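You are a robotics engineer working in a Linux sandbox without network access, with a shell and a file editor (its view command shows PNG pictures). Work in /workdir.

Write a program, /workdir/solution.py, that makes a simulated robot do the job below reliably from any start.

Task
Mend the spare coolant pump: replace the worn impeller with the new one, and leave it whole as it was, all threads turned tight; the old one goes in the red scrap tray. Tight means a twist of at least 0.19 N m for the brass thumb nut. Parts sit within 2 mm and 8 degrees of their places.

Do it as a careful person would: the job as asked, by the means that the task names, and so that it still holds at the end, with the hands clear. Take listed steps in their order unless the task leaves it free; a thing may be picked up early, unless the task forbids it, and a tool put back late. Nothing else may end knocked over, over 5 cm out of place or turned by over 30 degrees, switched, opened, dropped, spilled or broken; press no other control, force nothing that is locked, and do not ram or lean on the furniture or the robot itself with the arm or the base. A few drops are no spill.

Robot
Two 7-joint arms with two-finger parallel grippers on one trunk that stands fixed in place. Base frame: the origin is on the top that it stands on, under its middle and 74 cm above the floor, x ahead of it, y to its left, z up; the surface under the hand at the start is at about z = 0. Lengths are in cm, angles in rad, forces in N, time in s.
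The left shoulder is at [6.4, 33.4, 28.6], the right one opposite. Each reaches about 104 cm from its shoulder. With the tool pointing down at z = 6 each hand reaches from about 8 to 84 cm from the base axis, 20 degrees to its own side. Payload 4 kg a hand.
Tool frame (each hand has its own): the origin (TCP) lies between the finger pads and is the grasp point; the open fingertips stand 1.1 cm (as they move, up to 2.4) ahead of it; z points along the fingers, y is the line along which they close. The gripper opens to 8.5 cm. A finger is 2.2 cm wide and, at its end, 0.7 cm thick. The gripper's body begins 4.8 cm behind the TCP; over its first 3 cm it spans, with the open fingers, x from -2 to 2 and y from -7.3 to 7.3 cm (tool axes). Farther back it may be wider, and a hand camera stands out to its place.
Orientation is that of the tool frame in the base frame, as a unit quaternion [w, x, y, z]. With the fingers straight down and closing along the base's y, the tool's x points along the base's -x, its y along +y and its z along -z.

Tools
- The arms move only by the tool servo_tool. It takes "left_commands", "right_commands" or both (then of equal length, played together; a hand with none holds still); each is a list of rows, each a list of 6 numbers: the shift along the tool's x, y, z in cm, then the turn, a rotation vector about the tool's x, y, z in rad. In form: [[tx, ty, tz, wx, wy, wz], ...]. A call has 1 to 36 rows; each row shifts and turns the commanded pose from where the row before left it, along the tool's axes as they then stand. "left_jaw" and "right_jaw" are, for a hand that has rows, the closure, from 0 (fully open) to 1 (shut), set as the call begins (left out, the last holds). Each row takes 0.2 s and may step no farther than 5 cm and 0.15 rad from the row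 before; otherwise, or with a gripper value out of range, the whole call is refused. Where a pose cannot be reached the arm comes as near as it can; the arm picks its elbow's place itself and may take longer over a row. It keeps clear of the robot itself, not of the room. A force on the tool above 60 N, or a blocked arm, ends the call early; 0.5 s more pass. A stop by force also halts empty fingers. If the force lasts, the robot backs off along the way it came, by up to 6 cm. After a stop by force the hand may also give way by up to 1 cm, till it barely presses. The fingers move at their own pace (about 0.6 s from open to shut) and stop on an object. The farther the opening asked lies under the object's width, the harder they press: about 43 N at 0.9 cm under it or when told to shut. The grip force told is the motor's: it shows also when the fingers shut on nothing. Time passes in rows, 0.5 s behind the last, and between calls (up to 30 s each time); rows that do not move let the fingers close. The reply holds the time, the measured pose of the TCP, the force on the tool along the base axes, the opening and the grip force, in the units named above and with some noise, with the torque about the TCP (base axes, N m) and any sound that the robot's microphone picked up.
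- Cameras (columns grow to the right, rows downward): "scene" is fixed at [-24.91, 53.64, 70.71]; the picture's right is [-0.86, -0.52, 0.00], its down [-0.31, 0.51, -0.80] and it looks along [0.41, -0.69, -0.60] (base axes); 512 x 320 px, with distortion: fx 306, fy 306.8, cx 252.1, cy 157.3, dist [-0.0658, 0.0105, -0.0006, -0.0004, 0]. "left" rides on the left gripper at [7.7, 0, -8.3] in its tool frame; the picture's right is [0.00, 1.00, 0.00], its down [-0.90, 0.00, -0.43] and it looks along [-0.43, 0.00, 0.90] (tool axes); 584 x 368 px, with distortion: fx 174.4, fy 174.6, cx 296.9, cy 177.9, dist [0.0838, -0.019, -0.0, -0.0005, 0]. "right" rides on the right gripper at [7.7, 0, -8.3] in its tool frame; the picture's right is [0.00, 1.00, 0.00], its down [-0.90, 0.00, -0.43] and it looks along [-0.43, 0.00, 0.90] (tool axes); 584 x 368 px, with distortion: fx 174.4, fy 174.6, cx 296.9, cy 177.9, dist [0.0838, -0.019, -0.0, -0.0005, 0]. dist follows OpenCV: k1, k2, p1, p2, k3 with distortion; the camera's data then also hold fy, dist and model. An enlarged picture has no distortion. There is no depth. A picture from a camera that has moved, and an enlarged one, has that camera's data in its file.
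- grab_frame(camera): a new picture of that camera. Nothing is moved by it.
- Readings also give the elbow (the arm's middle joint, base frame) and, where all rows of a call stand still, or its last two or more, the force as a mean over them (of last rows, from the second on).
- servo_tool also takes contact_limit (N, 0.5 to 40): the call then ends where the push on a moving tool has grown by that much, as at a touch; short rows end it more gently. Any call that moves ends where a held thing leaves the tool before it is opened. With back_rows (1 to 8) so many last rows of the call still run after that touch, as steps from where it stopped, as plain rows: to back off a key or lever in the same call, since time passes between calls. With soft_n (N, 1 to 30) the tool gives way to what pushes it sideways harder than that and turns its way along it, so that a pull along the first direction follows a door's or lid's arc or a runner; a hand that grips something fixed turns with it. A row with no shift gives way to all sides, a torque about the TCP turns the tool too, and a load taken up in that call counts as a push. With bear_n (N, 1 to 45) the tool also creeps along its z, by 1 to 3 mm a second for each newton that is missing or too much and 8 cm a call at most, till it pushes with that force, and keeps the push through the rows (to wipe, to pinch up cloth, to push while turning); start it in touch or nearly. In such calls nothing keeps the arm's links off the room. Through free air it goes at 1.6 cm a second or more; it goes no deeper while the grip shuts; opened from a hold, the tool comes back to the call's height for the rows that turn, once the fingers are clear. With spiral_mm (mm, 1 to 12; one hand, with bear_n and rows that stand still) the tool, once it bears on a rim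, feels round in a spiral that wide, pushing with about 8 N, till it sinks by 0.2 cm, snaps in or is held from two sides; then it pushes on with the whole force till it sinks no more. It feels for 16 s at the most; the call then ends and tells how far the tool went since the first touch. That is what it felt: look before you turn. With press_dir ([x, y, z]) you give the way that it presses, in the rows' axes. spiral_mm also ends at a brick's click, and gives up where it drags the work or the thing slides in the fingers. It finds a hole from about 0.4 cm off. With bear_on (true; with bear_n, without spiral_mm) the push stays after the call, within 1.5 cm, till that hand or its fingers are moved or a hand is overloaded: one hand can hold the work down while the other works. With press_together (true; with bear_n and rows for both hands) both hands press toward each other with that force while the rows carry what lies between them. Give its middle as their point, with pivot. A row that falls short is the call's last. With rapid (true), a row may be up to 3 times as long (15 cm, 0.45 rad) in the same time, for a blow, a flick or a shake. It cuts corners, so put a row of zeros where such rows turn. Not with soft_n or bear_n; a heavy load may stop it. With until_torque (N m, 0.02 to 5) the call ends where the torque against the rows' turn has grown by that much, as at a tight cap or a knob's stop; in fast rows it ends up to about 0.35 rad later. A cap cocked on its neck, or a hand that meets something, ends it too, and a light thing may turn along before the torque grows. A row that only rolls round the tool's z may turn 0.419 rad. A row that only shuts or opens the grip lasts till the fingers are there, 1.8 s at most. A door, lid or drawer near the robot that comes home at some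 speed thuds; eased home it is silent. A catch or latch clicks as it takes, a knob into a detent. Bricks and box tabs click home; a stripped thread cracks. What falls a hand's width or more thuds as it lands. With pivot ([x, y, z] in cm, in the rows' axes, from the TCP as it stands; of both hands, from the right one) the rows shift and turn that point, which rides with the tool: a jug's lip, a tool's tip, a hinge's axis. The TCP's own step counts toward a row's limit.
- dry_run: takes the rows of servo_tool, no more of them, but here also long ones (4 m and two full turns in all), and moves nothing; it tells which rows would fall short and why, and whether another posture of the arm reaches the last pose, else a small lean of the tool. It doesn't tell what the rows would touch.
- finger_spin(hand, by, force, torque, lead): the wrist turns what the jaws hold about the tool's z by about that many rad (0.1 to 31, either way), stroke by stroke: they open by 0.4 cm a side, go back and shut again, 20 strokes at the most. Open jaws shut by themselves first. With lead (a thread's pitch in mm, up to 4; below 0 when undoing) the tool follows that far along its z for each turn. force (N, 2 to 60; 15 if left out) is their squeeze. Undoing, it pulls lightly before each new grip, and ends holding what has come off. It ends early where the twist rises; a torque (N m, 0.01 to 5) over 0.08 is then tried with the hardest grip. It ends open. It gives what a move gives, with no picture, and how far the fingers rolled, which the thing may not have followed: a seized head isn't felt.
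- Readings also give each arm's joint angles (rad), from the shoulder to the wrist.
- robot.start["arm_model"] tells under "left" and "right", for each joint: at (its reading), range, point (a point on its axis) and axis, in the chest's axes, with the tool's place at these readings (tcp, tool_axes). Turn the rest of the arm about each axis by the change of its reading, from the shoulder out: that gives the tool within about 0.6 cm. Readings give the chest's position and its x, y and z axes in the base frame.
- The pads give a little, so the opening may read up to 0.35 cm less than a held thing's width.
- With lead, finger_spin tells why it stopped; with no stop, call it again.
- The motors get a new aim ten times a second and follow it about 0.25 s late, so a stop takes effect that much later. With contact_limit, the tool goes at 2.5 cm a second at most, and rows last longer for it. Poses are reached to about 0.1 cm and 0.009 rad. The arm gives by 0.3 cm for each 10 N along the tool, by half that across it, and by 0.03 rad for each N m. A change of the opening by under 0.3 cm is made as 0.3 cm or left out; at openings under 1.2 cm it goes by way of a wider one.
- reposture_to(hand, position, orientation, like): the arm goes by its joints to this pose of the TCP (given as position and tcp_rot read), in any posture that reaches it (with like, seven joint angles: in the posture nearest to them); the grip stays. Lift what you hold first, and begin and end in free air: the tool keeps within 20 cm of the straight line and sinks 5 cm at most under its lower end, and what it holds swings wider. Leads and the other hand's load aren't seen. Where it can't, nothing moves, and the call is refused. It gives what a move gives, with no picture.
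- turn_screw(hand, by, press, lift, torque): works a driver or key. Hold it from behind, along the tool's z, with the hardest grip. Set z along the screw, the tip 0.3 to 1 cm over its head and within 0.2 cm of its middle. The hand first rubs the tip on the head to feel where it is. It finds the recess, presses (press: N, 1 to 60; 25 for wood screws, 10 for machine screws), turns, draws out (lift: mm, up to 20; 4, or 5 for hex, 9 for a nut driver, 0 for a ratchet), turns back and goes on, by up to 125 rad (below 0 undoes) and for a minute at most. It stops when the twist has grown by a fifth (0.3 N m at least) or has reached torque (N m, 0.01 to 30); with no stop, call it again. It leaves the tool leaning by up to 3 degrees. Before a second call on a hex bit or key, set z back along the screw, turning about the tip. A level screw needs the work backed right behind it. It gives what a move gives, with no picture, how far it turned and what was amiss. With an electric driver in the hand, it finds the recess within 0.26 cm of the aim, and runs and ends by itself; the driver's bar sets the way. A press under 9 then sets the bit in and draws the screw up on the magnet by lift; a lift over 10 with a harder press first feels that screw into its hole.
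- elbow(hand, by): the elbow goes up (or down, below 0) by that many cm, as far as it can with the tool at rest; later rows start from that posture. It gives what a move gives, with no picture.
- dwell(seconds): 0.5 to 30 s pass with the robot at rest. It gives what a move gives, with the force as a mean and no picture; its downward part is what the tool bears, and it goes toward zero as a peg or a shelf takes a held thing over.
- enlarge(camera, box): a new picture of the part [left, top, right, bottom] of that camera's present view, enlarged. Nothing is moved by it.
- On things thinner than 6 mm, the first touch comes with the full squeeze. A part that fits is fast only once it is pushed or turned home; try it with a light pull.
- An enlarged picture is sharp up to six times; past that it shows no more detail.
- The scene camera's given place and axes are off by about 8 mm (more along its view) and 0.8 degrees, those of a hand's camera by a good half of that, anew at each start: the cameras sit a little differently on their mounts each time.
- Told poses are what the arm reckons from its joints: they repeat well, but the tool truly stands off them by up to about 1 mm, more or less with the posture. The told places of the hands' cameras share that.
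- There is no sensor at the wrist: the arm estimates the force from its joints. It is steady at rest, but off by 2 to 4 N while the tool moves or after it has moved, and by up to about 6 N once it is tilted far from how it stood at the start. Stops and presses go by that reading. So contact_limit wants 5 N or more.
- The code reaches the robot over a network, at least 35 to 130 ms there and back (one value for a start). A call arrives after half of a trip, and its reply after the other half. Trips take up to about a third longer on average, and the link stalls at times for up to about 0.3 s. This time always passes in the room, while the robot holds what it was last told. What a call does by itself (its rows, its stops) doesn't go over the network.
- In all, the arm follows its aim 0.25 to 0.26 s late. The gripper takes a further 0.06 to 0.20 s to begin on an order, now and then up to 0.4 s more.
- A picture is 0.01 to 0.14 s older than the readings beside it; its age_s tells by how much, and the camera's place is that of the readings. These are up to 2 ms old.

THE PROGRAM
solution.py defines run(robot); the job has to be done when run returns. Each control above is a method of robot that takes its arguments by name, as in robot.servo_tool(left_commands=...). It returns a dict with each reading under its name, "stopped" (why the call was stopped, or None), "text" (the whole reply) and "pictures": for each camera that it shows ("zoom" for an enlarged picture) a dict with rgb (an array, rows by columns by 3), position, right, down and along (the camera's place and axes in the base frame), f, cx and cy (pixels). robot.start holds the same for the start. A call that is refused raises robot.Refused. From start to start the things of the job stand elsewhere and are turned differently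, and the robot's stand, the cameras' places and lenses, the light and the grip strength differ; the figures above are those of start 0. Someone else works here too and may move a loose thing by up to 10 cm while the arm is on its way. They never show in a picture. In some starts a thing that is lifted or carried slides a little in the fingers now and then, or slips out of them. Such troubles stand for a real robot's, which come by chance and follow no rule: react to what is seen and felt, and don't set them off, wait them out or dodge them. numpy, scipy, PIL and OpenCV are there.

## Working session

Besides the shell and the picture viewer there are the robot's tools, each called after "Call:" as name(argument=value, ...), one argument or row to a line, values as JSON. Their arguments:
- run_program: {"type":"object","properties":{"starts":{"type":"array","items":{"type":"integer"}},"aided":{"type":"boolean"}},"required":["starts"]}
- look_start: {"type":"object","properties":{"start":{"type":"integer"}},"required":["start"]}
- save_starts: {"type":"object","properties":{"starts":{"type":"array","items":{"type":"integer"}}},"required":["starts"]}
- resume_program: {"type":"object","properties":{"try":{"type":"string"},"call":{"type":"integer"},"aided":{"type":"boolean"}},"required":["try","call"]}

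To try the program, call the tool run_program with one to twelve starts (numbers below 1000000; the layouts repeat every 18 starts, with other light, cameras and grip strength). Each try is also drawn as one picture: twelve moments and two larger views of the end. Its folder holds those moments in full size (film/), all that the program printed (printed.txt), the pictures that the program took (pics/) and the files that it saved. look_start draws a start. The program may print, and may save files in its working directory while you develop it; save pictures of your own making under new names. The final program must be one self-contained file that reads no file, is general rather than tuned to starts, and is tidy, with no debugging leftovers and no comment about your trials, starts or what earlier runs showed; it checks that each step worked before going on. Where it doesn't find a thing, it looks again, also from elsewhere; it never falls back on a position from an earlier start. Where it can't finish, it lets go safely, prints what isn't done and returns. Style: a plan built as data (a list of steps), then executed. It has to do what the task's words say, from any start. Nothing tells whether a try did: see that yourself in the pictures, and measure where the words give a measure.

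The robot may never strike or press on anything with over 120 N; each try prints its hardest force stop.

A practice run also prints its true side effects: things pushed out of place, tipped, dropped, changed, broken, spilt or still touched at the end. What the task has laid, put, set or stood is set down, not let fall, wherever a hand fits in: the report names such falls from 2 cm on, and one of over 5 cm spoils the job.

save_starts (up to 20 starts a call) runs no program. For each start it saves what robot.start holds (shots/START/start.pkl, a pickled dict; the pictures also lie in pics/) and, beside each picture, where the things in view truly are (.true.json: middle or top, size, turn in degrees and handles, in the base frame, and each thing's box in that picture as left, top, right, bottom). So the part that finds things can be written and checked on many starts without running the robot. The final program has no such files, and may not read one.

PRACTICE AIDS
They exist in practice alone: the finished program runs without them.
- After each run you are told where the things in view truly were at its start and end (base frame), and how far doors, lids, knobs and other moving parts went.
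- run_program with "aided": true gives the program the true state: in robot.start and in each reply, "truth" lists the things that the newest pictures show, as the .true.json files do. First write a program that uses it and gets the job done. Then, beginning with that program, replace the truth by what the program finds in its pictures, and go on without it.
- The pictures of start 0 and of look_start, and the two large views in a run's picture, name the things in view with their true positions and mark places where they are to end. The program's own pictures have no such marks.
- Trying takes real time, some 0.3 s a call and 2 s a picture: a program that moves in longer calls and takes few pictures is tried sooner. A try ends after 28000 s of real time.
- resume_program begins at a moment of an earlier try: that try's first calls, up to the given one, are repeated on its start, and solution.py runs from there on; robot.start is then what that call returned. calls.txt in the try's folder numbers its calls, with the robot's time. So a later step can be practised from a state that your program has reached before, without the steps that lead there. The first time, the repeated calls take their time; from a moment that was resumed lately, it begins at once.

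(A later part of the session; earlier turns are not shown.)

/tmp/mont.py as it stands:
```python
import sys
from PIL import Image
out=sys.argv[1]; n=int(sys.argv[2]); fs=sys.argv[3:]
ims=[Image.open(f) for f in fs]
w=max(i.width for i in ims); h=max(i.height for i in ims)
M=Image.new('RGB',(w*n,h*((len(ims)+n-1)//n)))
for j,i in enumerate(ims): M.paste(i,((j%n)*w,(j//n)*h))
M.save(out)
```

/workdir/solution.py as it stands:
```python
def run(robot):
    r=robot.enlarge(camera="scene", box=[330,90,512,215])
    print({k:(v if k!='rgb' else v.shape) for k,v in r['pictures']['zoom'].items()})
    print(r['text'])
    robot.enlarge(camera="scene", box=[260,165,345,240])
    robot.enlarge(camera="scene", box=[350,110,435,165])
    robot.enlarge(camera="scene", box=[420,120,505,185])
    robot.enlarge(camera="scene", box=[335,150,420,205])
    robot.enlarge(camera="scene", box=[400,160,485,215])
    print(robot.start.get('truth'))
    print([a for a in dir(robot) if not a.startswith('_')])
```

View /tmp/m.png

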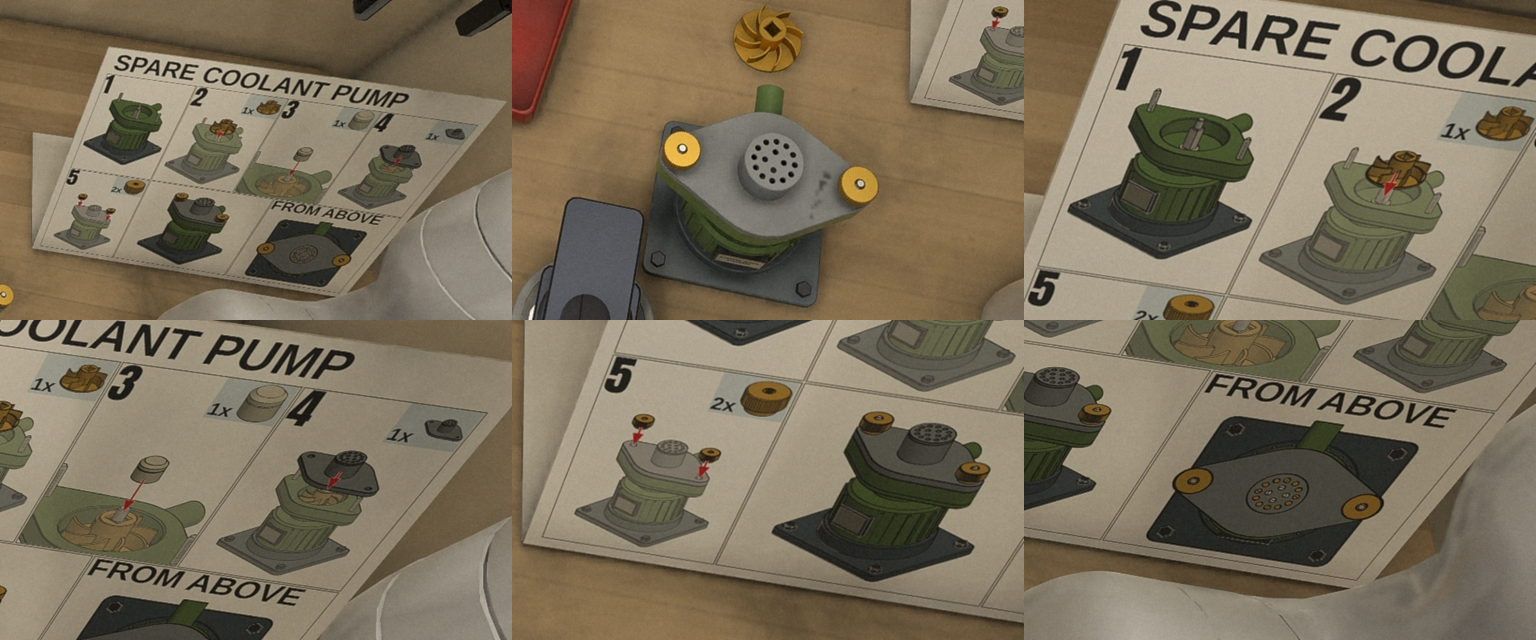

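```bash
mkdir -p /workdir/dev; cd /workdir; cp /tmp/mont.py dev/mont.py; cat > dev/lib0.py <<'E'
import numpy as np, pickle
from scipy.spatial.transform import Rotation as Rot
np.set_printoptions(precision=3, suppress=True, linewidth=160)
def down(yaw):
    x=np.array([np.cos(yaw),np.sin(yaw),0]); z=np.array([0,0,-1.0])
    return np.column_stack([x,np.cross(z,x),z])
class Arm:
    def __init__(s,robot,h):
        s.r=robot; s.h=h; s.take(robot.start)
    def take(s,r):
        s.last=r
        if s.h+'_position' in r:
            s.p=np.array(r[s.h+'_position'],float)
            w,x,y,z=r[s.h+'_tcp_rot']; s.R=Rot.from_quat([x,y,z,w]).as_matrix()
            s.F=np.array(r[s.h+'_ft_force']); s.T=np.array(r[s.h+'_ft_torque']); s.gap=r[s.h+'_finger_gap']; s.ff=r[s.h+'_finger_force']; s.q=np.array(r[s.h+'_joint angles'])
        return r
    def show(s,tag=''):
        print(tag,'t',s.last.get('clock'),'p',s.p,'yaw %.1f'%np.degrees(np.arctan2(s.R[1,0],s.R[0,0])),'z',s.R[:2,2],'F',s.F,'T',s.T,'gap',s.gap,s.ff,'q',s.q,'stop',s.last.get('stopped'))
    def extra(s):
        print('   >>',[l for l in s.last['text'].split('\n') if not l.startswith(('left_','right_','chest','clock'))])
    def rows(s,p,R,step=4.0,turn=0.14):
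        p=np.array(p,float); rv=Rot.from_matrix(s.R.T@R).as_rotvec()
        n=max(1,int(np.ceil(max(np.linalg.norm(p-s.p)/step,np.linalg.norm(rv)/turn))))
        out=[]
        for i in range(n):
            Ri=s.R@Rot.from_rotvec(rv*i/n).as_matrix()
            out.append([float(v) for v in np.r_[Ri.T@(p-s.p)/n,rv/n]])
        return out
    def servo(s,rows,jaw=None,**k):
        a={s.h+'_commands':rows}
        if jaw is not None: a[s.h+'_jaw']=float(jaw)
        return s.take(s.r.servo_tool(**a,**k))
    def go(s,p,R=None,step=4.0,jaw=None,**k):
        rows=s.rows(p,s.R if R is None else R,step)
        for i in range(0,len(rows),36):
            r=s.servo(rows[i:i+36],jaw,**k)
            if r['stopped']: break
        return r
    def jaw(s,j,n=1): return s.servo([[0]*6]*n,j)
    def zoom(s,P,times=4,cam=None):
        c=s.p+s.R@np.array([7.7,0,-8.3]); d=s.R.T@(np.array(P)-c)
        X=d[1]; Y=d@[-.9025,0,-.4308]; Z=d@[-.4308,0,.9025]
        u=296.9+174.4*X/Z; v=177.9+174.4*Y/Z
        w=292/times; h=184/times
        return s.r.enlarge(camera=s.h,box=[int(u-w),int(v-h),int(u+w),int(v+h)])
def jaw_for(g): return float(np.clip(1-g/8.5,0,1))
def truth(r,name): return [t for t in r['truth'] if t['name']==name]
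E
cat > dev/e1.py <<'E'
def run(robot):
    A=Arm(robot,'left')
    A.go([25,0,36],down(np.pi)); A.show('a'); A.extra(); print(A.last.keys(), A.last['pictures'].keys())
    A.go([11.2,-4.2,25],down(np.pi/2)); A.show('b')
    robot.grab_frame(camera='left'); robot.grab_frame(camera='scene')
    A.zoom([11.2,-10,12],3)
    A.go([11.2,-4.2,25],down(0)); A.show('c')
    A.go([11.2,-4.2,17],down(0),jaw=jaw_for(4)); A.show('d')
    A.go([11.2,-4.2,17],down(0)); A.show('d')
    robot.grab_frame(camera='left'); robot.grab_frame(camera='scene')
    A.zoom([11.2,-4.2,12.5],3)
    A.go([11.2,-4.2,14.5],down(0),contact_limit=8); A.show('e')
    A.zoom([11.2,-4.2,12.5],3)
    A.jaw(1); A.show('f')
    A.zoom([11.2,-4.2,12.5],3)
    A.take(robot.finger_spin(hand='left',by=-25,lead=-1.0,torque=0.6)); A.show('spin'); A.extra()
    r=A.zoom([11.2,-4.2,12.5],3); print(r['truth'])
E
cat dev/lib0.py dev/e1.py > solution.py
```

```text
(no output)
```

Call:
run_program(
  starts=[0],
  aided=true,
)

```text
start 0: the program ran to its end; ended at 15 s after 17 calls; force stops 0; side effects: none; picture: runs/004_start0/film.png
truly, at the start (base frame, cm): new impeller middle [15.1, -25.6, 1.3], turned 58.0 degrees; pump cover middle [11.2, -10.0, 12.7], turned -90.0 degrees; brass thumb nut middle [11.2, -4.2, 12.5], turned -90.0 degrees; brass thumb nut middle [11.2, -15.8, 12.5], turned -90.0 degrees; red scrap tray top [9.3, 17.2, 0.4], turned -83.0 degrees; leaflet middle [41.6, -38.2, 13.3], turned -105.0 degrees
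truly, at the end (base frame, cm): new impeller middle [15.1, -25.6, 1.3], turned 58.0 degrees; pump cover middle [11.2, -10.0, 12.7], turned -90.0 degrees; white shaft cap middle [11.2, -10.0, 12.6], turned -90.0 degrees; brass thumb nut middle [11.2, -4.2, 12.5], turned -90.0 degrees; brass thumb nut middle [11.2, -15.8, 12.5], turned -90.0 degrees; worn impeller middle [11.2, -10.0, 10.6], turned -90.0 degrees; red scrap tray top [9.3, 17.2, 0.4], turned -83.0 degrees; red scrap tray middle [9.3, 17.2, 1.5], turned -83.0 degrees; leaflet middle [41.6, -38.2, 13.3], turned -105.0 degrees
5.0 p [11.21 -4.24 25.09] yaw 90.1 z [-0.004  0.001] F [ 0.6  0.3 -0.8] T [0.15 0.08 0.11] gap 8.51 0.0 q [ 0.864  0.302 -0.721  1.777  0.211  1.147  3.06 ] stop None
c t 7.7 p [11.14 -4.24 24.95] yaw 28.6 z [-0.002  0.001] F [-1.9  1.9 -0.6] T [-0.16 -0.25  0.03] gap 8.51 0.1 q [ 0.747  1.286 -2.155  1.775  1.124  2.049  3.063] stop None
d t 9.0 p [11.08 -4.19 24.85] yaw 28.4 z [0.001 0.002] F [-1.6  1.6 -0.5] T [-0.09 -0.19  0.06] gap 4.0 0.0 q [ 0.749  1.286 -2.152  1.778  1.122  2.047  3.067] stop None
d t 9.8 p [11.03 -4.1  24.64] yaw 28.4 z [0.001 0.002] F [0.6 1.7 0.2] T [-0.14  0.13  0.15] gap 4.0 0.1 q [ 0.747  1.288 -2.15   1.785  1.122  2.044  3.061] stop None
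e t 10.9 p [10.98 -4.01 24.44] yaw 27.8 z [ 0.005 -0.005] F [-1.7  3.4 -1.1] T [-0.39 -0.18  0.08] gap 4.0 0.1 q [ 0.747  1.29  -2.15   1.801  1.127  2.039  3.061] stop None
f t 12.2 p [10.97 -4.01 24.44] yaw 27.8 z [ 0.005 -0.005] F [-1.5  3.5 -1.1] T [-0.41 -0.14  0.08] gap 0.0 32.3 q [ 0.747  1.29  -2.15   1.801  1.127  2.039  3.061] stop None
spin t 14.4 p [10.97 -4.01 24.44] yaw 27.8 z [ 0.005 -0.005] F [-1.8  3.4 -1.1] T [-0.41 -0.2   0.07] gap 0.0 32.3 q [ 0.747  1.29  -2.15   1.801  1.127  2.039  3.061] stop the jaws are shut, and hold nothing
   >> ['fingers rolled: 0.0', 'strokes: 0', 'stopped: the jaws are shut, and hold nothing']
[{'name': 'new impeller', 'centre': [15.1, -25.6, 1.3], 'size': [5.6, 5.6, 2.6], 'yaw': 58.0, 'tilt': 0, 'foot_top_z': [0.0, 2.6]}, {'name': 'pump cover', 'centre': [11.2, -10.0, 12.7], 'size': [14.2, 8.4, 3.6], 'yaw': -90.0, 'tilt': 0, 'foot_top_z': [10.9, 14.5]}, {'name': 'white shaft cap', 'centre': [11.2, -10.0, 12.6], 'size': [1.6, 1.6, 1.4], 'yaw': -90.0, 'tilt': 0, 'foot_top_z': [11.9, 13.3]}, {'name': 'brass thumb nut', 'centre': [11.2, -4.2, 12.5], 'size': [2.4, 2.4, 1.5], 'yaw': -90.0, 'tilt': 0, 'foot_top_z': [11.7, 13.2]}, {'name': 'brass thumb nut', 'centre': [11.2, -15.8, 12.5], 'size': [2.4, 2.4, 1.5], 'yaw': -90.0, 'tilt': 0, 'foot_top_z': [11.7, 13.2]}, {'name': 'worn impeller', 'centre': [11.2, -10.0, 10.6], 'size': [5.6, 5.6, 2.6], 'yaw': -90.0, 'tilt': 0, 'foot_top_z': [9.3, 11.9]}, {'name': 'red scrap tray', 'top': [9.3, 17.2, 0.4], 'size': [14.0, 11.0], 'yaw': -83.0}, {'name': 'red scrap tray', 'centre': [9.3, 17.2, 1.5], 'size': [15.0, 12.0, 3.0], 'yaw': -83.0, 'tilt': 0, 'foot_top_z': [0.0, 3.0]}, {'name': 'leaflet', 'centre': [41.6, -38.2, 13.3], 'size': [42.0, 19.3, 26.5], 'yaw': -105.0, 'tilt': 0, 'foot_top_z':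 [0.0, 26.5]}]
```

View /workdir/runs/004_start0/film.png

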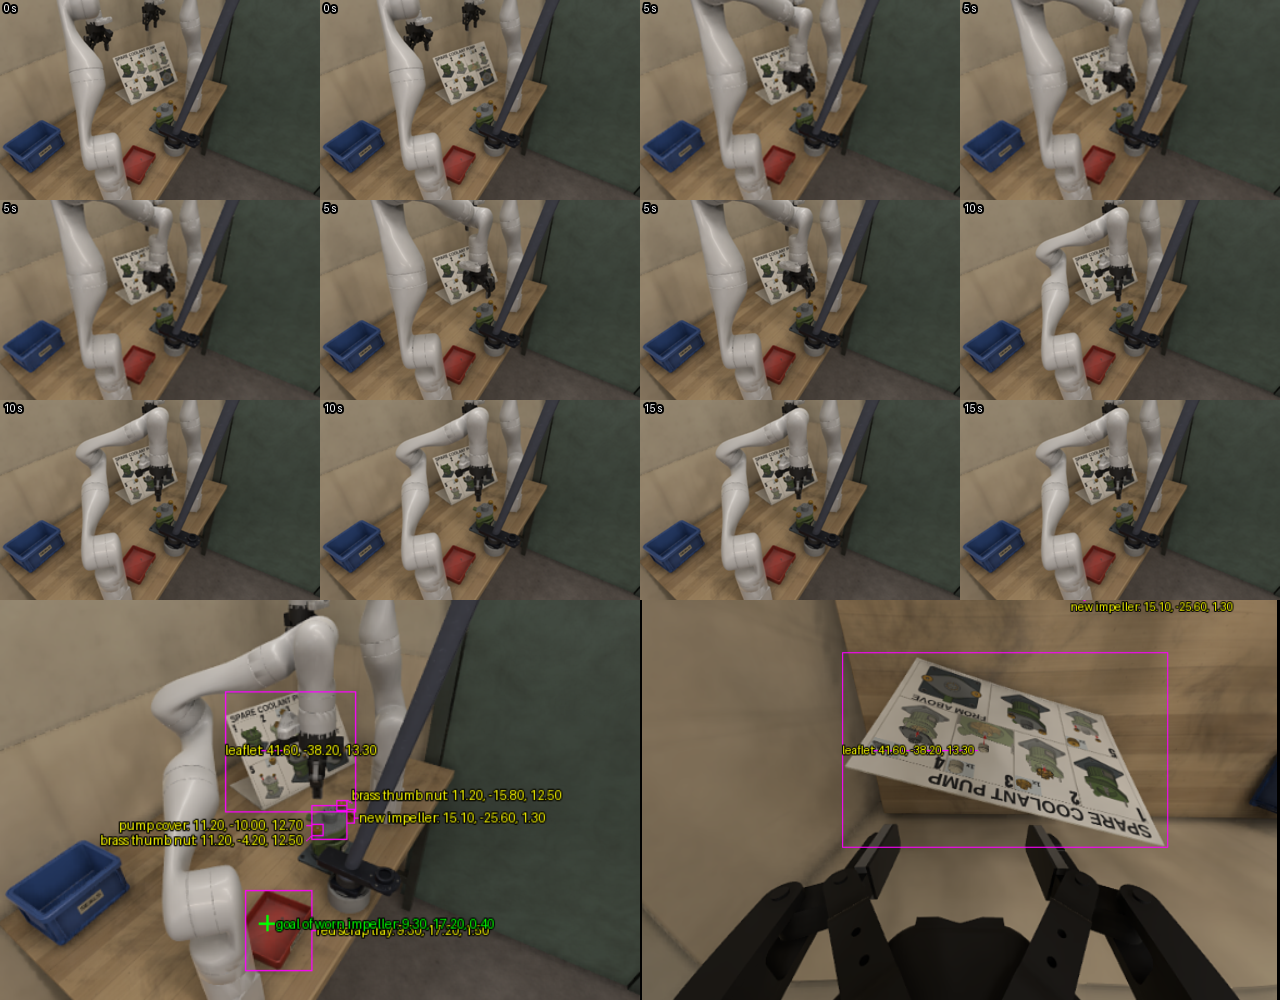

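```bash
cd /workdir; head -c 1500 runs/004_start0/printed.txt; ls runs/004_start0/pics runs/004_start0/film; python3 -c "
from PIL import Image; import glob
print(Image.open(glob.glob('runs/004_start0/film/*')[0]).size)"
```

```text
a t 1.9 p [24.97  0.07 35.98] yaw 180.0 z [0.002 0.   ] F [ 1.3 -1.1 -0.4] T [0.29 0.24 0.04] gap 8.51 0.0 q [ 0.899  0.168 -0.18   1.508  0.031  1.468  2.063] stop None
   >> ["left joints allow a turn about the tool's z of: [1.047, -5.236]"]
dict_keys(['stopped', 'text', 'clock', 'left_position', 'left_tcp_rot', 'left_ft_force', 'left_ft_torque', 'left_finger_gap', 'left_finger_force', 'left_joint angles', 'left_elbow', 'right_position', 'right_tcp_rot', 'right_ft_force', 'right_ft_torque', 'right_finger_gap', 'right_finger_force', 'right_joint angles', 'right_elbow', "left joints allow a turn about the tool's z of", 'chest position', 'chest axes', 'truth', 'pictures']) dict_keys([])
b t 5.0 p [11.21 -4.24 25.09] yaw 90.1 z [-0.004  0.001] F [ 0.6  0.3 -0.8] T [0.15 0.08 0.11] gap 8.51 0.0 q [ 0.864  0.302 -0.721  1.777  0.211  1.147  3.06 ] stop None
c t 7.7 p [11.14 -4.24 24.95] yaw 28.6 z [-0.002  0.001] F [-1.9  1.9 -0.6] T [-0.16 -0.25  0.03] gap 8.51 0.1 q [ 0.747  1.286 -2.155  1.775  1.124  2.049  3.063] stop None
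d t 9.0 p [11.08 -4.19 24.85] yaw 28.4 z [0.001 0.002] F [-1.6  1.6 -0.5] T [-0.09 -0.19  0.06] gap 4.0 0.0 q [ 0.749  1.286 -2.152  1.778  1.122  2.047  3.067] stop None
d t 9.8 p [11.03 -4.1  24.64] yaw 28.4 z [0.001 0.002] F [0.6 1.7 0.2] T [-0.14  0.13  0.15] gap 4.0 0.1 q [ 0.747  1.288 -2.15   1.785  1.122  2.044  3.061] stop None
e t 10.9 p [10.98 -4.01 24.44] yaw 27.8 z [ 0.005 -0.005] F [-1.7  3.4 -1.1] T [-0.39 -0.18  0.08] gap 4.0 0.1 q [ 0.747 runs/004_start0/film:
00_0s.png
01_0s.png
02_5s.png
03_5s.png
04_5s.png
05_5s.png
06_5s.png
07_10s.png
08_10s.png
09_10s.png
10_15s.png
11_15s.png

runs/004_start0/pics:
000_left.json
000_left.png
000_right.json
000_right.png
000_scene.json
000_scene.png
003_left.json
003_left.png
005_scene.json
005_scene.png
006_zoom.json
006_zoom.png
010_left.json
010_left.png
011_scene.json
011_scene.png
012_zoom.json
012_zoom.png
014_zoom.json
014_zoom.png
016_zoom.json
016_zoom.png
018_zoom.json
018_zoom.png
(640, 400)
```

```bash
cd /workdir; cat >> dev/lib0.py <<'E'
from scipy.optimize import least_squares
def fk(m,q):
    R=np.eye(3); t=np.zeros(3)
    for a,p,q0,qi in zip(m['axis'],m['point'],m['at'],q):
        Ri=Rot.from_rotvec(np.array(a)*(qi-q0)).as_matrix(); p=np.array(p)
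        t=t+R@(p-Ri@p); R=R@Ri
    return R@np.array(m['tcp'])+t+[0,0,28.58], R@np.array(m['tool_axes']).T
def ik(m,p,R):
    b=np.array(m['point'][0]); sg=m['axis'][0][2]
    W=np.array(p)-31*R[:,2]
    az=np.arctan2(W[1]-b[1],W[0]-b[0]); yaw=np.arctan2(R[1,0],R[0,0])
    x0=[sg*az,0.4,1.5,0,1.2,sg*((yaw-az+np.pi)%(2*np.pi)-np.pi)]
    def res(x):
        pp,RR=fk(m,np.insert(x,2,0)); return np.r_[pp-p,30*Rot.from_matrix(R.T@RR).as_rotvec()]
    s=least_squares(res,x0); return np.insert(s.x,2,0)
def repost(A,p,R):
    q=ik(MODEL[A.h],p,R); x,y,z,w=Rot.from_matrix(R).as_quat()
    return A.take(A.r.reposture_to(hand=A.h,position=[float(v) for v in p],orientation=[float(v) for v in (w,x,y,z)],like=[float(v) for v in q]))
E
python3 - <<'E' >> dev/lib0.py
import pickle
print('MODEL=',pickle.load(open('/workdir/shots/0/start.pkl','rb'))['arm_model'])
E
cat > dev/e1.py <<'E'
def run(robot):
    A=Arm(robot,'left')
    repost(A,[25,0,36],down(0)); A.show('a'); A.extra()
    A.go([11.2,-10,25],down(0)); A.show('b')
    robot.grab_frame(camera='left')
    A.zoom([11.2,-10,12],3)
    A.go([11.2,-4.2,17],down(0),jaw=jaw_for(4)); A.show('d')
    A.go([11.2,-4.2,17],down(0)); A.show('d')
    robot.grab_frame(camera='left')
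    A.zoom([11.2,-4.2,12.5],3)
    A.go([11.2,-4.2,14.4],down(0),contact_limit=8); A.show('e')
    A.zoom([11.2,-4.2,12.5],3)
    A.jaw(1); A.show('f')
    A.zoom([11.2,-4.2,12.5],3)
    robot.enlarge(camera='scene',box=[200,110,330,200])
    A.take(robot.finger_spin(hand='left',by=-25,lead=-1.0,torque=0.6)); A.show('spin'); A.extra()
    r=A.zoom([11.2,-4.2,12.5],3); print(truth(r,'brass thumb nut'))
    robot.enlarge(camera='scene',box=[200,110,330,200])
E
cat dev/lib0.py dev/e1.py > solution.py
```

```text
(no output)
```

Call:
run_program(
  starts=[0],
  aided=true,
)

```text
start 0: the program ran to its end; ended at 94 s after 16 calls; force stops 0; side effects: none; picture: runs/005_start0/film.png
truly, at the start (base frame, cm): new impeller middle [15.1, -25.6, 1.3], turned 58.0 degrees; pump cover middle [11.2, -10.0, 12.7], turned -90.0 degrees; brass thumb nut middle [11.2, -4.2, 12.5], turned -90.0 degrees; brass thumb nut middle [11.2, -15.8, 12.5], turned -90.0 degrees; red scrap tray top [9.3, 17.2, 0.4], turned -83.0 degrees; leaflet middle [41.6, -38.2, 13.3], turned -105.0 degrees
truly, at the end (base frame, cm): new impeller middle [15.1, -25.6, 1.3], turned 58.0 degrees; pump cover middle [11.2, -10.0, 12.7], turned -90.0 degrees; white shaft cap middle [11.2, -10.0, 12.6], turned -90.0 degrees; brass thumb nut middle [11.2, -4.2, 12.7], turned 31.0 degrees; brass thumb nut middle [11.2, -15.8, 12.5], turned -90.0 degrees; red scrap tray top [9.3, 17.2, 0.4], turned -83.0 degrees; red scrap tray middle [9.3, 17.2, 1.5], turned -83.0 degrees; leaflet middle [41.6, -38.2, 13.3], turned -105.0 degrees
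a t 10.6 p [25.03 -0.02 36.02] yaw -0.3 z [-0.    -0.002] F [-1.7 -0.6 -0.5] T [ 0.23 -0.26  0.05] gap 8.51 0.0 q [ 1.049  0.162  0.007  1.51  -0.002  1.47  -1.037] stop None
   >> []
b t 12.3 p [ 11.2  -10.1   24.97] yaw 0.2 z [-0.     0.002] F [ 0.1 -2.   1.9] T [ 0.54  0.14 -0.06] gap 8.51 0.1 q [ 1.356  0.356 -0.126  1.614  0.047  1.176 -1.496] stop None
d t 13.7 p [11.18 -4.12 17.02] yaw 0.2 z [ 0.    -0.002] F [-2.   0.7  0.6] T [ 0.04 -0.22  0.06] gap 4.03 0.1 q [ 1.33   0.333 -0.127  1.948  0.054  0.862 -1.489] stop None
d t 14.5 p [11.22 -4.2  16.96] yaw -0.2 z [ 0. -0.] F [-2.   0.9  1.5] T [ 0.   -0.19  0.06] gap 4.03 0.1 q [ 1.328  0.337 -0.127  1.944  0.056  0.864 -1.482] stop None
e t 16.3 p [11.21 -4.21 14.4 ] yaw -0.1 z [0.    0.002] F [-0.7  0.7  0.7] T [ 0.08 -0.08  0.08] gap 4.03 0.0 q [ 1.333  0.384 -0.124  1.981  0.066  0.782 -1.492] stop None
f t 17.6 p [11.21 -4.18 14.42] yaw -0.1 z [-0.    -0.002] F [-1.   1.3  0.7] T [ 0.01 -0.14  0.12] gap 2.4 42.2 q [ 1.333  0.38  -0.124  1.983  0.066  0.78  -1.492] stop None
spin t 94.0 p [11.19 -4.11 14.65] yaw 120.3 z [-0.003 -0.005] F [-1.4  0.  -0.7] T [ 0.12 -0.1   0.13] gap 3.65 0.0 q [ 2.025  0.447  0.813  2.011 -0.436  0.857 -3.067] stop None
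   >> ['fingers rolled: -14.661', 'strokes: 6']
[{'name': 'brass thumb nut', 'centre': [11.2, -4.2, 12.7], 'size': [2.4, 2.4, 1.5], 'yaw': 31.0, 'tilt': 0, 'foot_top_z': [11.9, 13.4]}, {'name': 'brass thumb nut', 'centre': [11.2, -15.8, 12.5], 'size': [2.4, 2.4, 1.5], 'yaw': -90.0, 'tilt': 0, 'foot_top_z': [11.7, 13.2]}]
```

```bash
cd /workdir; python3 dev/mont.py /tmp/m.png 3 $(ls runs/005_start0/pics/*.png | grep -v 000_)
```

```text
(no output)
```

View /tmp/m.png

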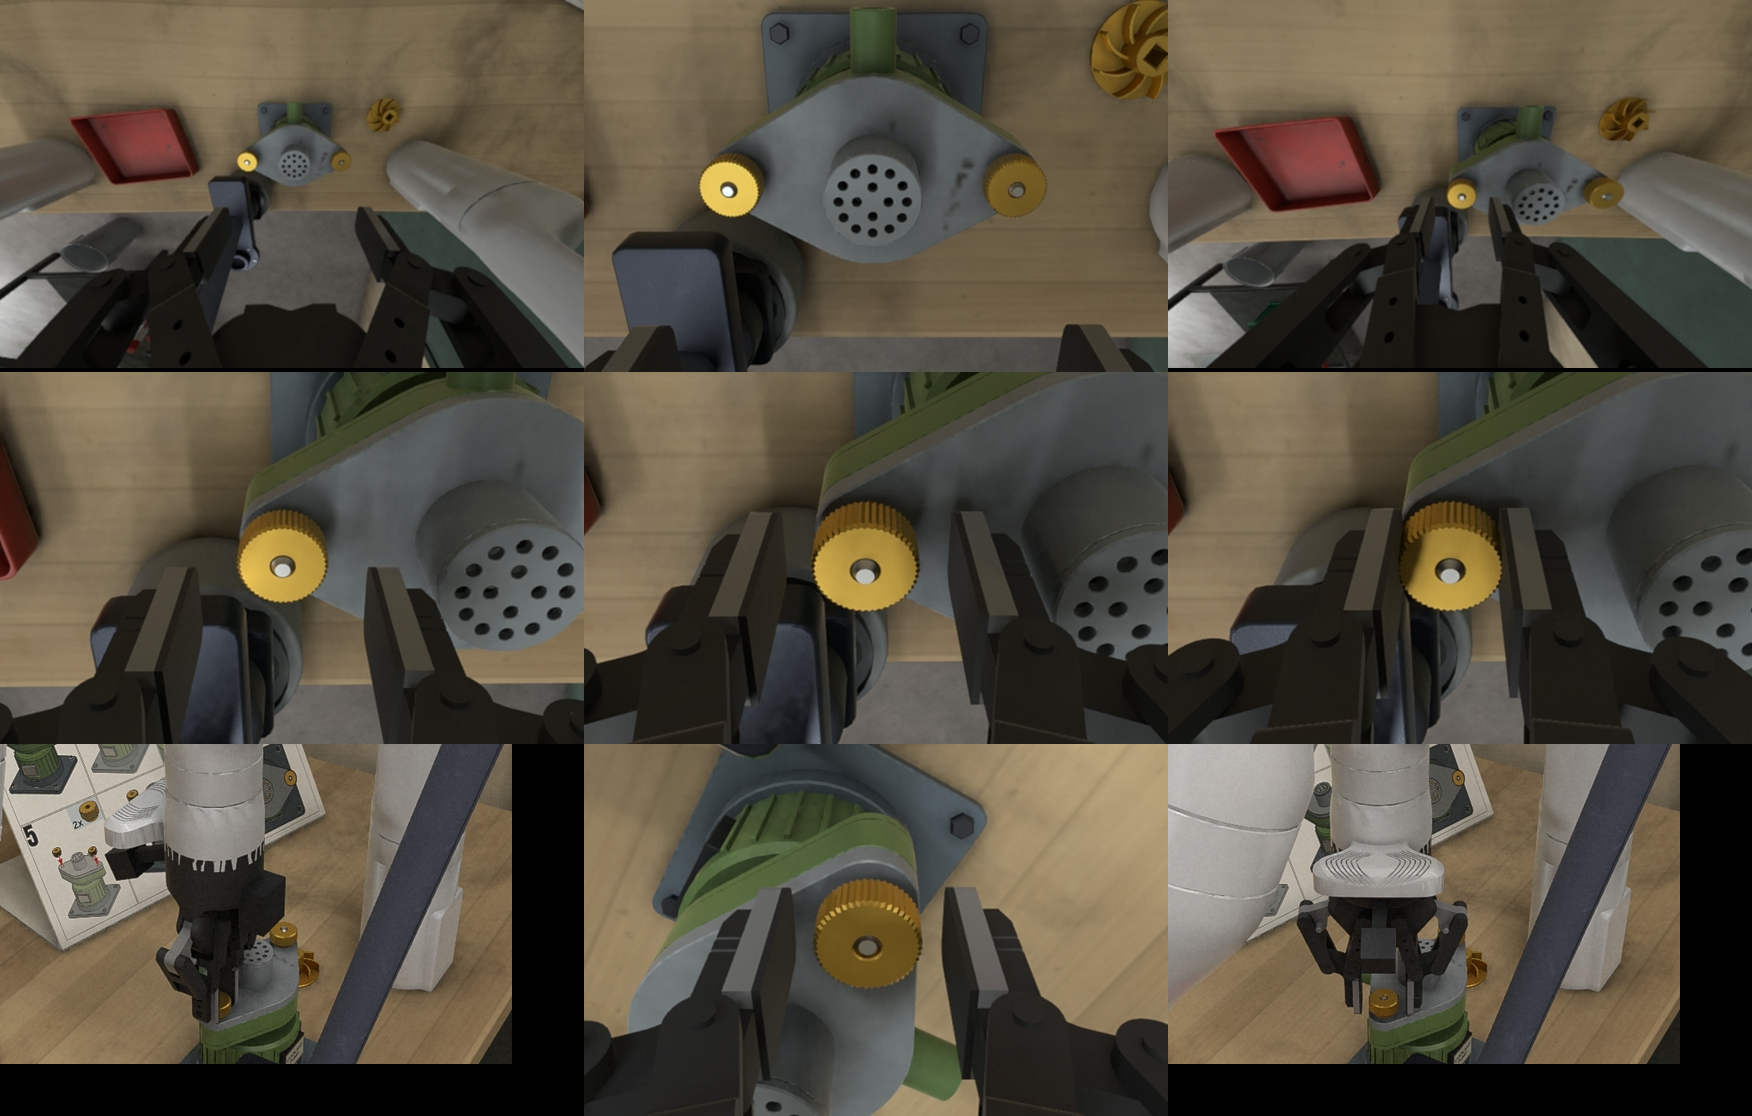

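```bash
cd /workdir; cat runs/005_start0/calls.txt | tr '\n' ';'; cat >> dev/lib0.py <<'E'
def roll(A,by,jaw=None,**k):
    n=int(np.ceil(abs(by)/0.41))
    return A.servo([[0,0,0,0,0,by/n]]*n,jaw,**k)
def yaw_of(R): return np.arctan2(R[1,0],R[0,0])
E
cat > dev/e2.py <<'E'
def run(robot):
    A=Arm(robot,'left'); A.show('start')
    A.jaw(jaw_for(3.4))
    z=14.4
    A.go([11.2,-4.2,z],down(-np.pi/2)); 
    for k in range(14):
        A.go([11.2,-4.2,z],down(-np.pi+0.01)) ; A.show('back')
        A.jaw(1); 
        roll(A,-np.pi); A.show('rolled'); z+=0.05
        p=A.p.copy()
        A.servo([[0,0,-.1,0,0,0]]*3+[[0]*6]*2); A.show('pull'); print([ (t['centre'],t['yaw']) for t in truth(A.last,'brass thumb nut')][0])
        if A.p[2]-p[2]>0.25 and abs(A.F[2])<4: break
        A.servo([[0,0,.3,0,0,0]])
        A.jaw(jaw_for(3.4))
        roll(A,np.pi)
    A.zoom([11.2,-4.2,12.5],3)
E
cat dev/lib0.py dev/e2.py > solution.py
```

```text
1 10.6 s reposture_to;2 12.3 s servo_tool;3 12.4 s grab_frame;4 12.5 s enlarge;5 13.7 s servo_tool;6 14.5 s servo_tool;7 14.6 s grab_frame;8 14.7 s enlarge;9 16.3 s servo_tool;10 16.4 s enlarge;11 17.6 s servo_tool;12 17.7 s enlarge;13 17.8 s enlarge;14 94.0 s finger_spin;15 94.0 s enlarge;16 94.1 s enlarge;
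```

Call:
resume_program(
  try="runs/005_start0",
  call=13,
  aided=true,
)

```text
start 0: the program ran to its end; ended at 181 s after 101 calls; force stops 0; side effects: none; picture: runs/006_start0/film.png
truly, at the start (base frame, cm): new impeller middle [15.1, -25.6, 1.3], turned 58.0 degrees; pump cover middle [11.2, -10.0, 12.7], turned -90.0 degrees; brass thumb nut middle [11.2, -4.2, 12.5], turned -90.0 degrees; brass thumb nut middle [11.2, -15.8, 12.5], turned -90.0 degrees; red scrap tray top [9.3, 17.2, 0.4], turned -83.0 degrees; leaflet middle [41.6, -38.2, 13.3], turned -105.0 degrees
truly, at the end (base frame, cm): new impeller middle [15.1, -25.6, 1.3], turned 58.0 degrees; pump cover middle [11.2, -10.0, 12.7], turned -90.0 degrees; white shaft cap middle [11.2, -10.0, 12.6], turned -90.0 degrees; brass thumb nut middle [11.2, -4.2, 13.1], turned -86.0 degrees; brass thumb nut middle [11.2, -15.8, 12.5], turned -90.0 degrees; red scrap tray top [9.3, 17.2, 0.4], turned -83.0 degrees; red scrap tray middle [9.3, 17.2, 1.5], turned -83.0 degrees; leaflet middle [41.6, -38.2, 13.3], turned -105.0 degrees
 [ 2.318  0.731  1.405  2.016 -0.822  1.136 -0.56 ] stop None
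pull t 131.0 p [11.16 -4.17 14.92] yaw 0.6 z [-0.004 -0.008] F [-1.9 -0.8 -4.8] T [-0.17  0.12 -0.08] gap 2.4 42.5 q [ 2.318  0.73   1.401  2.016 -0.819  1.134 -0.56 ] stop None
([11.2, -4.2, 13.0], -88.0)
back t 136.4 p [11.15 -4.25 14.91] yaw -179.2 z [-0.004  0.004] F [-4.1 -1.6 -0.1] T [ 0.38 -0.47  0.  ] gap 3.46 0.1 q [ 0.747  0.574 -0.981  1.95   0.588  0.939  1.105] stop None
rolled t 140.1 p [11.27 -4.19 14.98] yaw 1.1 z [-0.002 -0.002] F [1.  4.3 1.1] T [-0.23 -0.27  0.04] gap 2.4 42.9 q [ 2.316  0.738  1.41   2.009 -0.82   1.147 -0.567] stop None
pull t 141.7 p [11.26 -4.2  14.98] yaw 1.1 z [0. 0.] F [ 1.6  3.2 -4. ] T [-0.19 -0.31  0.02] gap 2.4 42.6 q [ 2.316  0.74   1.41   2.007 -0.819  1.15  -0.569] stop None
([11.2, -4.2, 13.0], 92.0)
back t 148.1 p [11.09 -4.15 14.96] yaw -179.3 z [-0.     0.002] F [ 1.2 -0.2 -0.2] T [0.05 0.17 0.04] gap 3.46 0.1 q [ 0.75   0.569 -0.977  1.955  0.586  0.935  1.105] stop None
rolled t 152.2 p [11.26 -4.18 15.02] yaw 0.8 z [0.002 0.004] F [1.2 1.2 0.7] T [-0.05 -0.24  0.  ] gap 2.43 43.3 q [ 2.318  0.737  1.405  2.004 -0.81   1.147 -0.572] stop None
pull t 153.8 p [11.25 -4.17 15.22] yaw 0.8 z [0.002 0.004] F [ 1.  -0.2 -0.6] T [ 0.07 -0.25 -0.02] gap 2.4 42.8 q [ 2.32   0.735  1.408  2.    -0.805  1.152 -0.578] stop None
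([11.1, -4.2, 13.3], -88.0)
back t 159.5 p [11.11 -4.19 14.96] yaw -179.4 z [-0.002 -0.   ] F [-0.6  0.5  0.2] T [ 0.   -0.01 -0.02] gap 3.46 0.0 q [ 0.747  0.571 -0.983  1.955  0.59   0.935  1.105] stop None
rolled t 163.2 p [11.21 -4.2  15.09] yaw 1.0 z [0.004 0.002] F [3.  3.4 0.8] T [ 0.16 -0.17  0.06] gap 2.4 42.9 q [ 2.321  0.737  1.408  2.005 -0.81   1.147 -0.576] stop None
pull t 164.8 p [11.19 -4.22 15.25] yaw 0.9 z [0.004 0.   ] F [ 2.6  1.6 -1.5] T [ 0.17 -0.31  0.06] gap 2.4 42.8 q [ 2.325  0.733  1.412  2.004 -0.806  1.148 -0.578] stop None
([11.1, -4.2, 13.3], 92.0)
back t 170.2 p [11.12 -4.27 15.07] yaw -179.4 z [0.006 0.   ] F [-2.   0.4  1. ] T [ 0.09 -0.07  0.15] gap 3.39 0.0 q [ 0.754  0.567 -0.977  1.953  0.592  0.937  1.103] stop None
rolled t 174.1 p [11.17 -4.23 15.1 ] yaw 1.0 z [0.008 0.004] F [1.9 2.6 0.8] T [ 0.29 -0.37  0.01] gap 2.43 42.7 q [ 2.325  0.738  1.41   2.002 -0.808  1.148 -0.581] stop None
pull t 175.8 p [11.19 -4.21 15.32] yaw 0.5 z [0.004 0.006] F [-1.9  0.7 -0.7] T [ 0.09 -0.25  0.1 ] gap 2.43 43.2 q [ 2.321  0.731  1.407  1.997 -0.799  1.152 -0.578] stop None
([11.2, -4.2, 13.3], -86.0)
```

```bash
cd /workdir; grep -A1 pull runs/006_start0/printed.txt | grep -v '^--' | cut -c1-110
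```

```text
pull t 30.4 p [11.2  -4.18 14.49] yaw 0.9 z [ 0.008 -0.006] F [ 1.5  1.7 -6.8] T [ 0.06 -0.07  0.04] gap 2.4 4
([11.2, -4.2, 12.5], 90.0)
pull t 42.0 p [11.32 -4.17 14.44] yaw 1.0 z [-0.002 -0.006] F [ 4.7 -0.9 -8.1] T [0.09 0.11 0.1 ] gap 2.4 42.6
([11.2, -4.2, 12.6], -89.0)
pull t 52.7 p [11.31 -4.19 14.51] yaw 1.0 z [ 0.    -0.004] F [ 3.1 -2.8 -8.6] T [-0.16  0.05 -0.05] gap 2.4 4
([11.2, -4.2, 12.6], 91.0)
pull t 63.8 p [11.29 -4.17 14.62] yaw 1.6 z [ 0.002 -0.002] F [ 3.4  0.1 -6.7] T [ 0.02 -0.13  0.04] gap 2.4 4
([11.2, -4.2, 12.7], -88.0)
pull t 75.4 p [11.24 -4.16 14.73] yaw 0.9 z [ 0.006 -0.008] F [ 3.7 -1.1 -8.1] T [0.17 0.03 0.05] gap 2.4 42.7
([11.2, -4.2, 12.7], 92.0)
pull t 86.5 p [11.21 -4.19 14.77] yaw 0.5 z [-0.004 -0.   ] F [-1.3  1.1 -8. ] T [-0.13 -0.18  0.07] gap 2.4 4
([11.2, -4.2, 12.8], -89.0)
pull t 97.2 p [11.3  -4.18 14.82] yaw 1.0 z [-0.004 -0.002] F [ 2.1 -1.1 -6.1] T [-0.27 -0.21  0.06] gap 2.4 4
([11.2, -4.2, 12.8], 92.0)
pull t 107.9 p [11.21 -4.18 14.72] yaw 0.9 z [-0.006  0.002] F [ 1.1 -1.2 -6.4] T [-0.45 -0.16  0.08] gap 2.4 
([11.2, -4.2, 12.9], -89.0)
pull t 118.9 p [11.3  -4.19 14.8 ] yaw 1.3 z [ 0.006 -0.004] F [ 4.8  2.1 -5.1] T [-0.04 -0.26 -0.01] gap 2.4 
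([11.2, -4.2, 12.9], 92.0)
pull t 131.0 p [11.16 -4.17 14.92] yaw 0.6 z [-0.004 -0.008] F [-1.9 -0.8 -4.8] T [-0.17  0.12 -0.08] gap 2.4 
([11.2, -4.2, 13.0], -88.0)
pull t 141.7 p [11.26 -4.2  14.98] yaw 1.1 z [0. 0.] F [ 1.6  3.2 -4. ] T [-0.19 -0.31  0.02] gap 2.4 42.6 q [
([11.2, -4.2, 13.0], 92.0)
pull t 153.8 p [11.25 -4.17 15.22] yaw 0.8 z [0.002 0.004] F [ 1.  -0.2 -0.6] T [ 0.07 -0.25 -0.02] gap 2.4 42
([11.1, -4.2, 13.3], -88.0)
pull t 164.8 p [11.19 -4.22 15.25] yaw 0.9 z [0.004 0.   ] F [ 2.6  1.6 -1.5] T [ 0.17 -0.31  0.06] gap 2.4 42
([11.1, -4.2, 13.3], 92.0)
pull t 175.8 p [11.19 -4.21 15.32] yaw 0.5 z [0.004 0.006] F [-1.9  0.7 -0.7] T [ 0.09 -0.25  0.1 ] gap 2.43 4
([11.2, -4.2, 13.3], -86.0)
```

```bash
cd /workdir; cat > dev/cam.py <<'E'
import json, numpy as np, cv2
from PIL import Image
np.set_printoptions(precision=3, suppress=True, linewidth=160)
def load(f):
    f=f[:-4] if f.endswith('.png') else f
    d=json.load(open(f+'.json')); d={k:(np.array(v) if isinstance(v,list) else v) for k,v in d.items()}
    d['rgb']=np.array(Image.open(f+'.png').convert('RGB')); return d
def K(d): return np.array([[d['f'],0,d['cx']],[0,d.get('fy',d['f']),d['cy']],[0,0,1.]])
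def ray(d,uv):
    n=cv2.undistortPoints(np.array(uv,float).reshape(-1,1,2),K(d),np.array(d.get('dist',np.zeros(5)),float)).reshape(-1,2)
    return n[:,:1]*d['right']+n[:,1:]*d['down']+d['along']
def onplane(d,uv,ax,val):
    r=ray(d,uv); t=(val-d['position'][ax])/r[:,ax]; return d['position']+r*t[:,None]
E
python3 - <<'E'
import sys; sys.path.insert(0,'dev')
from cam import *
for s,uv in [(0,[(282,212),(326,106),(371,0),(245,203),(318,228),(280,243)]),(4,[(280,233),(370,115),(465,0),(252,230),(318,248)]),(1,[(176,155),(152,80),(130,10),(157,148),(205,178)]),(6,[(147,165),(103,55),(122,150),(178,180)]),(9,[(265,200),(338,0),(212,203),(303,217)])]:
    d=load(f'shots/{s}/pics/000_scene'); print(s,onplane(d,uv,1,0)[:,[0,2]].round(1).tolist())
E
cat > dev/e3.py <<'E'
def run(robot):
    A=Arm(robot,'right'); B=Arm(robot,'left')
    repost(A,[25,5,36],down(0)); A.show('a')
    A.go([13.8,20,30],down(0)); A.show('b')
    robot.grab_frame(camera='right'); robot.grab_frame(camera='scene')
    for P in ([13.8,25.8,14.4],[8.8,4.2,14.4],[2.1,21.5,3.5]):
      for yaw in range(-90,240,30):
        p=np.array(P); R=down(np.radians(yaw))
        rows=[list(np.r_[A.R.T@(np.array([22,10,30])-A.p),0,0,0]),[0,0,0,0,0,-np.radians(yaw)],list(np.r_[R.T@(np.array([p[0]-22,p[1]-10,0])),0,0,0]),[0,0,30-p[2],0,0,0]]
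        r=robot.dry_run(right_commands=[[float(v) for v in x] for x in rows])
        print(P,yaw,r['text'][:330].replace('\n',' | '))
    print(r.keys())
E
cat dev/lib0.py dev/e3.py > solution.py
```

```text
0 [[-2.1, 9.0], [-9.5, 43.0], [-14.1, 62.6], [9.9, 6.3], [-12.5, 8.8], [-2.3, -4.2]]
4 [[-1.3, 7.5], [-11.9, 52.6], [-17.1, 70.7], [6.5, 5.2], [-12.0, 4.1]]
1 [[-2.0, 13.9], [-6.1, 34.5], [-9.2, 50.0], [-10.0, 11.7], [8.2, 12.2]]
6 [[-4.7, 5.4], [-6.8, 39.4], [-13.6, 5.3], [6.0, 7.3]]
9 [[-0.5, 13.2], [-10.9, 57.0], [13.8, 7.4], [-9.8, 10.9]]
```

Call:
run_program(
  starts=[12],
  aided=true,
)

```text
start 12: the program ran to its end; ended at 15 s after 37 calls; force stops 0; side effects: none; picture: runs/007_start12/film.png
truly, at the start (base frame, cm): new impeller middle [23.4, 55.1, 1.3], turned 110.0 degrees; pump cover middle [13.8, 20.0, 12.7], turned 90.0 degrees; brass thumb nut middle [13.8, 14.2, 12.5], turned 90.0 degrees; red scrap tray top [18.7, -5.3, 0.4], turned 61.0 degrees; red scrap tray middle [18.7, -5.3, 1.5], turned 61.0 degrees
truly, at the end (base frame, cm): new impeller middle [23.4, 55.1, 1.3], turned 110.0 degrees; pump cover middle [13.8, 20.0, 12.7], turned 90.0 degrees; brass thumb nut middle [13.8, 14.2, 12.5], turned 90.0 degrees; brass thumb nut middle [13.8, 25.8, 12.5], turned 90.0 degrees; worn impeller middle [13.8, 20.0, 10.6], turned 90.0 degrees; red scrap tray top [18.7, -5.3, 0.4], turned 61.0 degrees; red scrap tray middle [18.7, -5.3, 1.5], turned 61.0 degrees; leaflet middle [-21.2, 31.2, 13.3], turned 108.0 degrees
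 90 every row is in reach
[8.8, 4.2, 14.4] 120 every row is in reach
[8.8, 4.2, 14.4] 150 every row is in reach
[8.8, 4.2, 14.4] 180 every row is in reach
[8.8, 4.2, 14.4] 210 every row is in reach
[2.1, 21.5, 3.5] -90 right hand would fall short: row 4 (row 4: the arm would meet the other arm; short by 18.5 cm and 0.0 rad; another posture of the arm reaches the last pose)
[2.1, 21.5, 3.5] -60 every row is in reach
[2.1, 21.5, 3.5] -30 right hand would fall short: row 3, 4 (row 3: the arm would meet the other arm; short by 1.0 cm and 0.0 rad; no clear posture reaches the last pose from here; it does with the tool turned by [0.227, -0.14, 0.0] rad about the base axes)
[2.1, 21.5, 3.5] 0 right hand would fall short: row 4 (row 4: the arm would meet the other arm; short by 26.1 cm and 0.0 rad; another posture of the arm reaches the last pose)
[2.1, 21.5, 3.5] 30 right hand would fall short: row 4 (row 4: the arm would meet the robot's body; short by 16.6 cm and 0.0 rad; no clear posture reaches the last pose from here; it does with the tool turned by [0.227, 0.122, 0.0] rad about the base axes)
[2.1, 21.5, 3.5] 60 right hand would fall short: row 4 (row 4: the arm would meet the other arm; short by 22.8 cm and 0.0 rad; no clear posture reaches the last pose from here; it does with the tool turned by [0.244, 0.07, 0.0] rad about the base axes)
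[2.1, 21.5, 3.5] 90 right hand would fall short: row 4 (row 4: the arm would meet the other arm; short by 22.1 cm and 0.0 rad; no clear posture reaches the last pose from here; it does with the tool turned by [0.262, 0.0, 0.0] rad about the base axes)
[2.1, 21.5, 3.5] 120 right hand would fall short: row 4 (row 4: the arm would meet the other arm; short by 15.5 cm and 0.0 rad; no clear posture reaches the last pose from here; it does with the tool turned by [0.227, 0.122, 0.0] rad about the base axes)
[2.1, 21.5, 3.5] 150 right hand would fall short: row 3, 4 (row 3: the arm would meet the other arm; short by 0.9 cm and 0.0 rad; no clear posture reaches the last pose from here; it does with the tool turned by [0.244, 0.07, 0.0] rad about the base axes)
[2.1, 21.5, 3.5] 180 right hand would fall short: row 4 (row 4: the arm would meet the other arm; short by 26.1 cm and 0.0 rad; no clear posture reaches the last pose from here; it does with the tool turned by [0.192, 0.192, 0.0] rad about the base axes)
[2.1, 21.5, 3.5] 210 every row is in reach
dict_keys(['stopped', 'text', 'every row is in reach', 'truth', 'pictures'])
```

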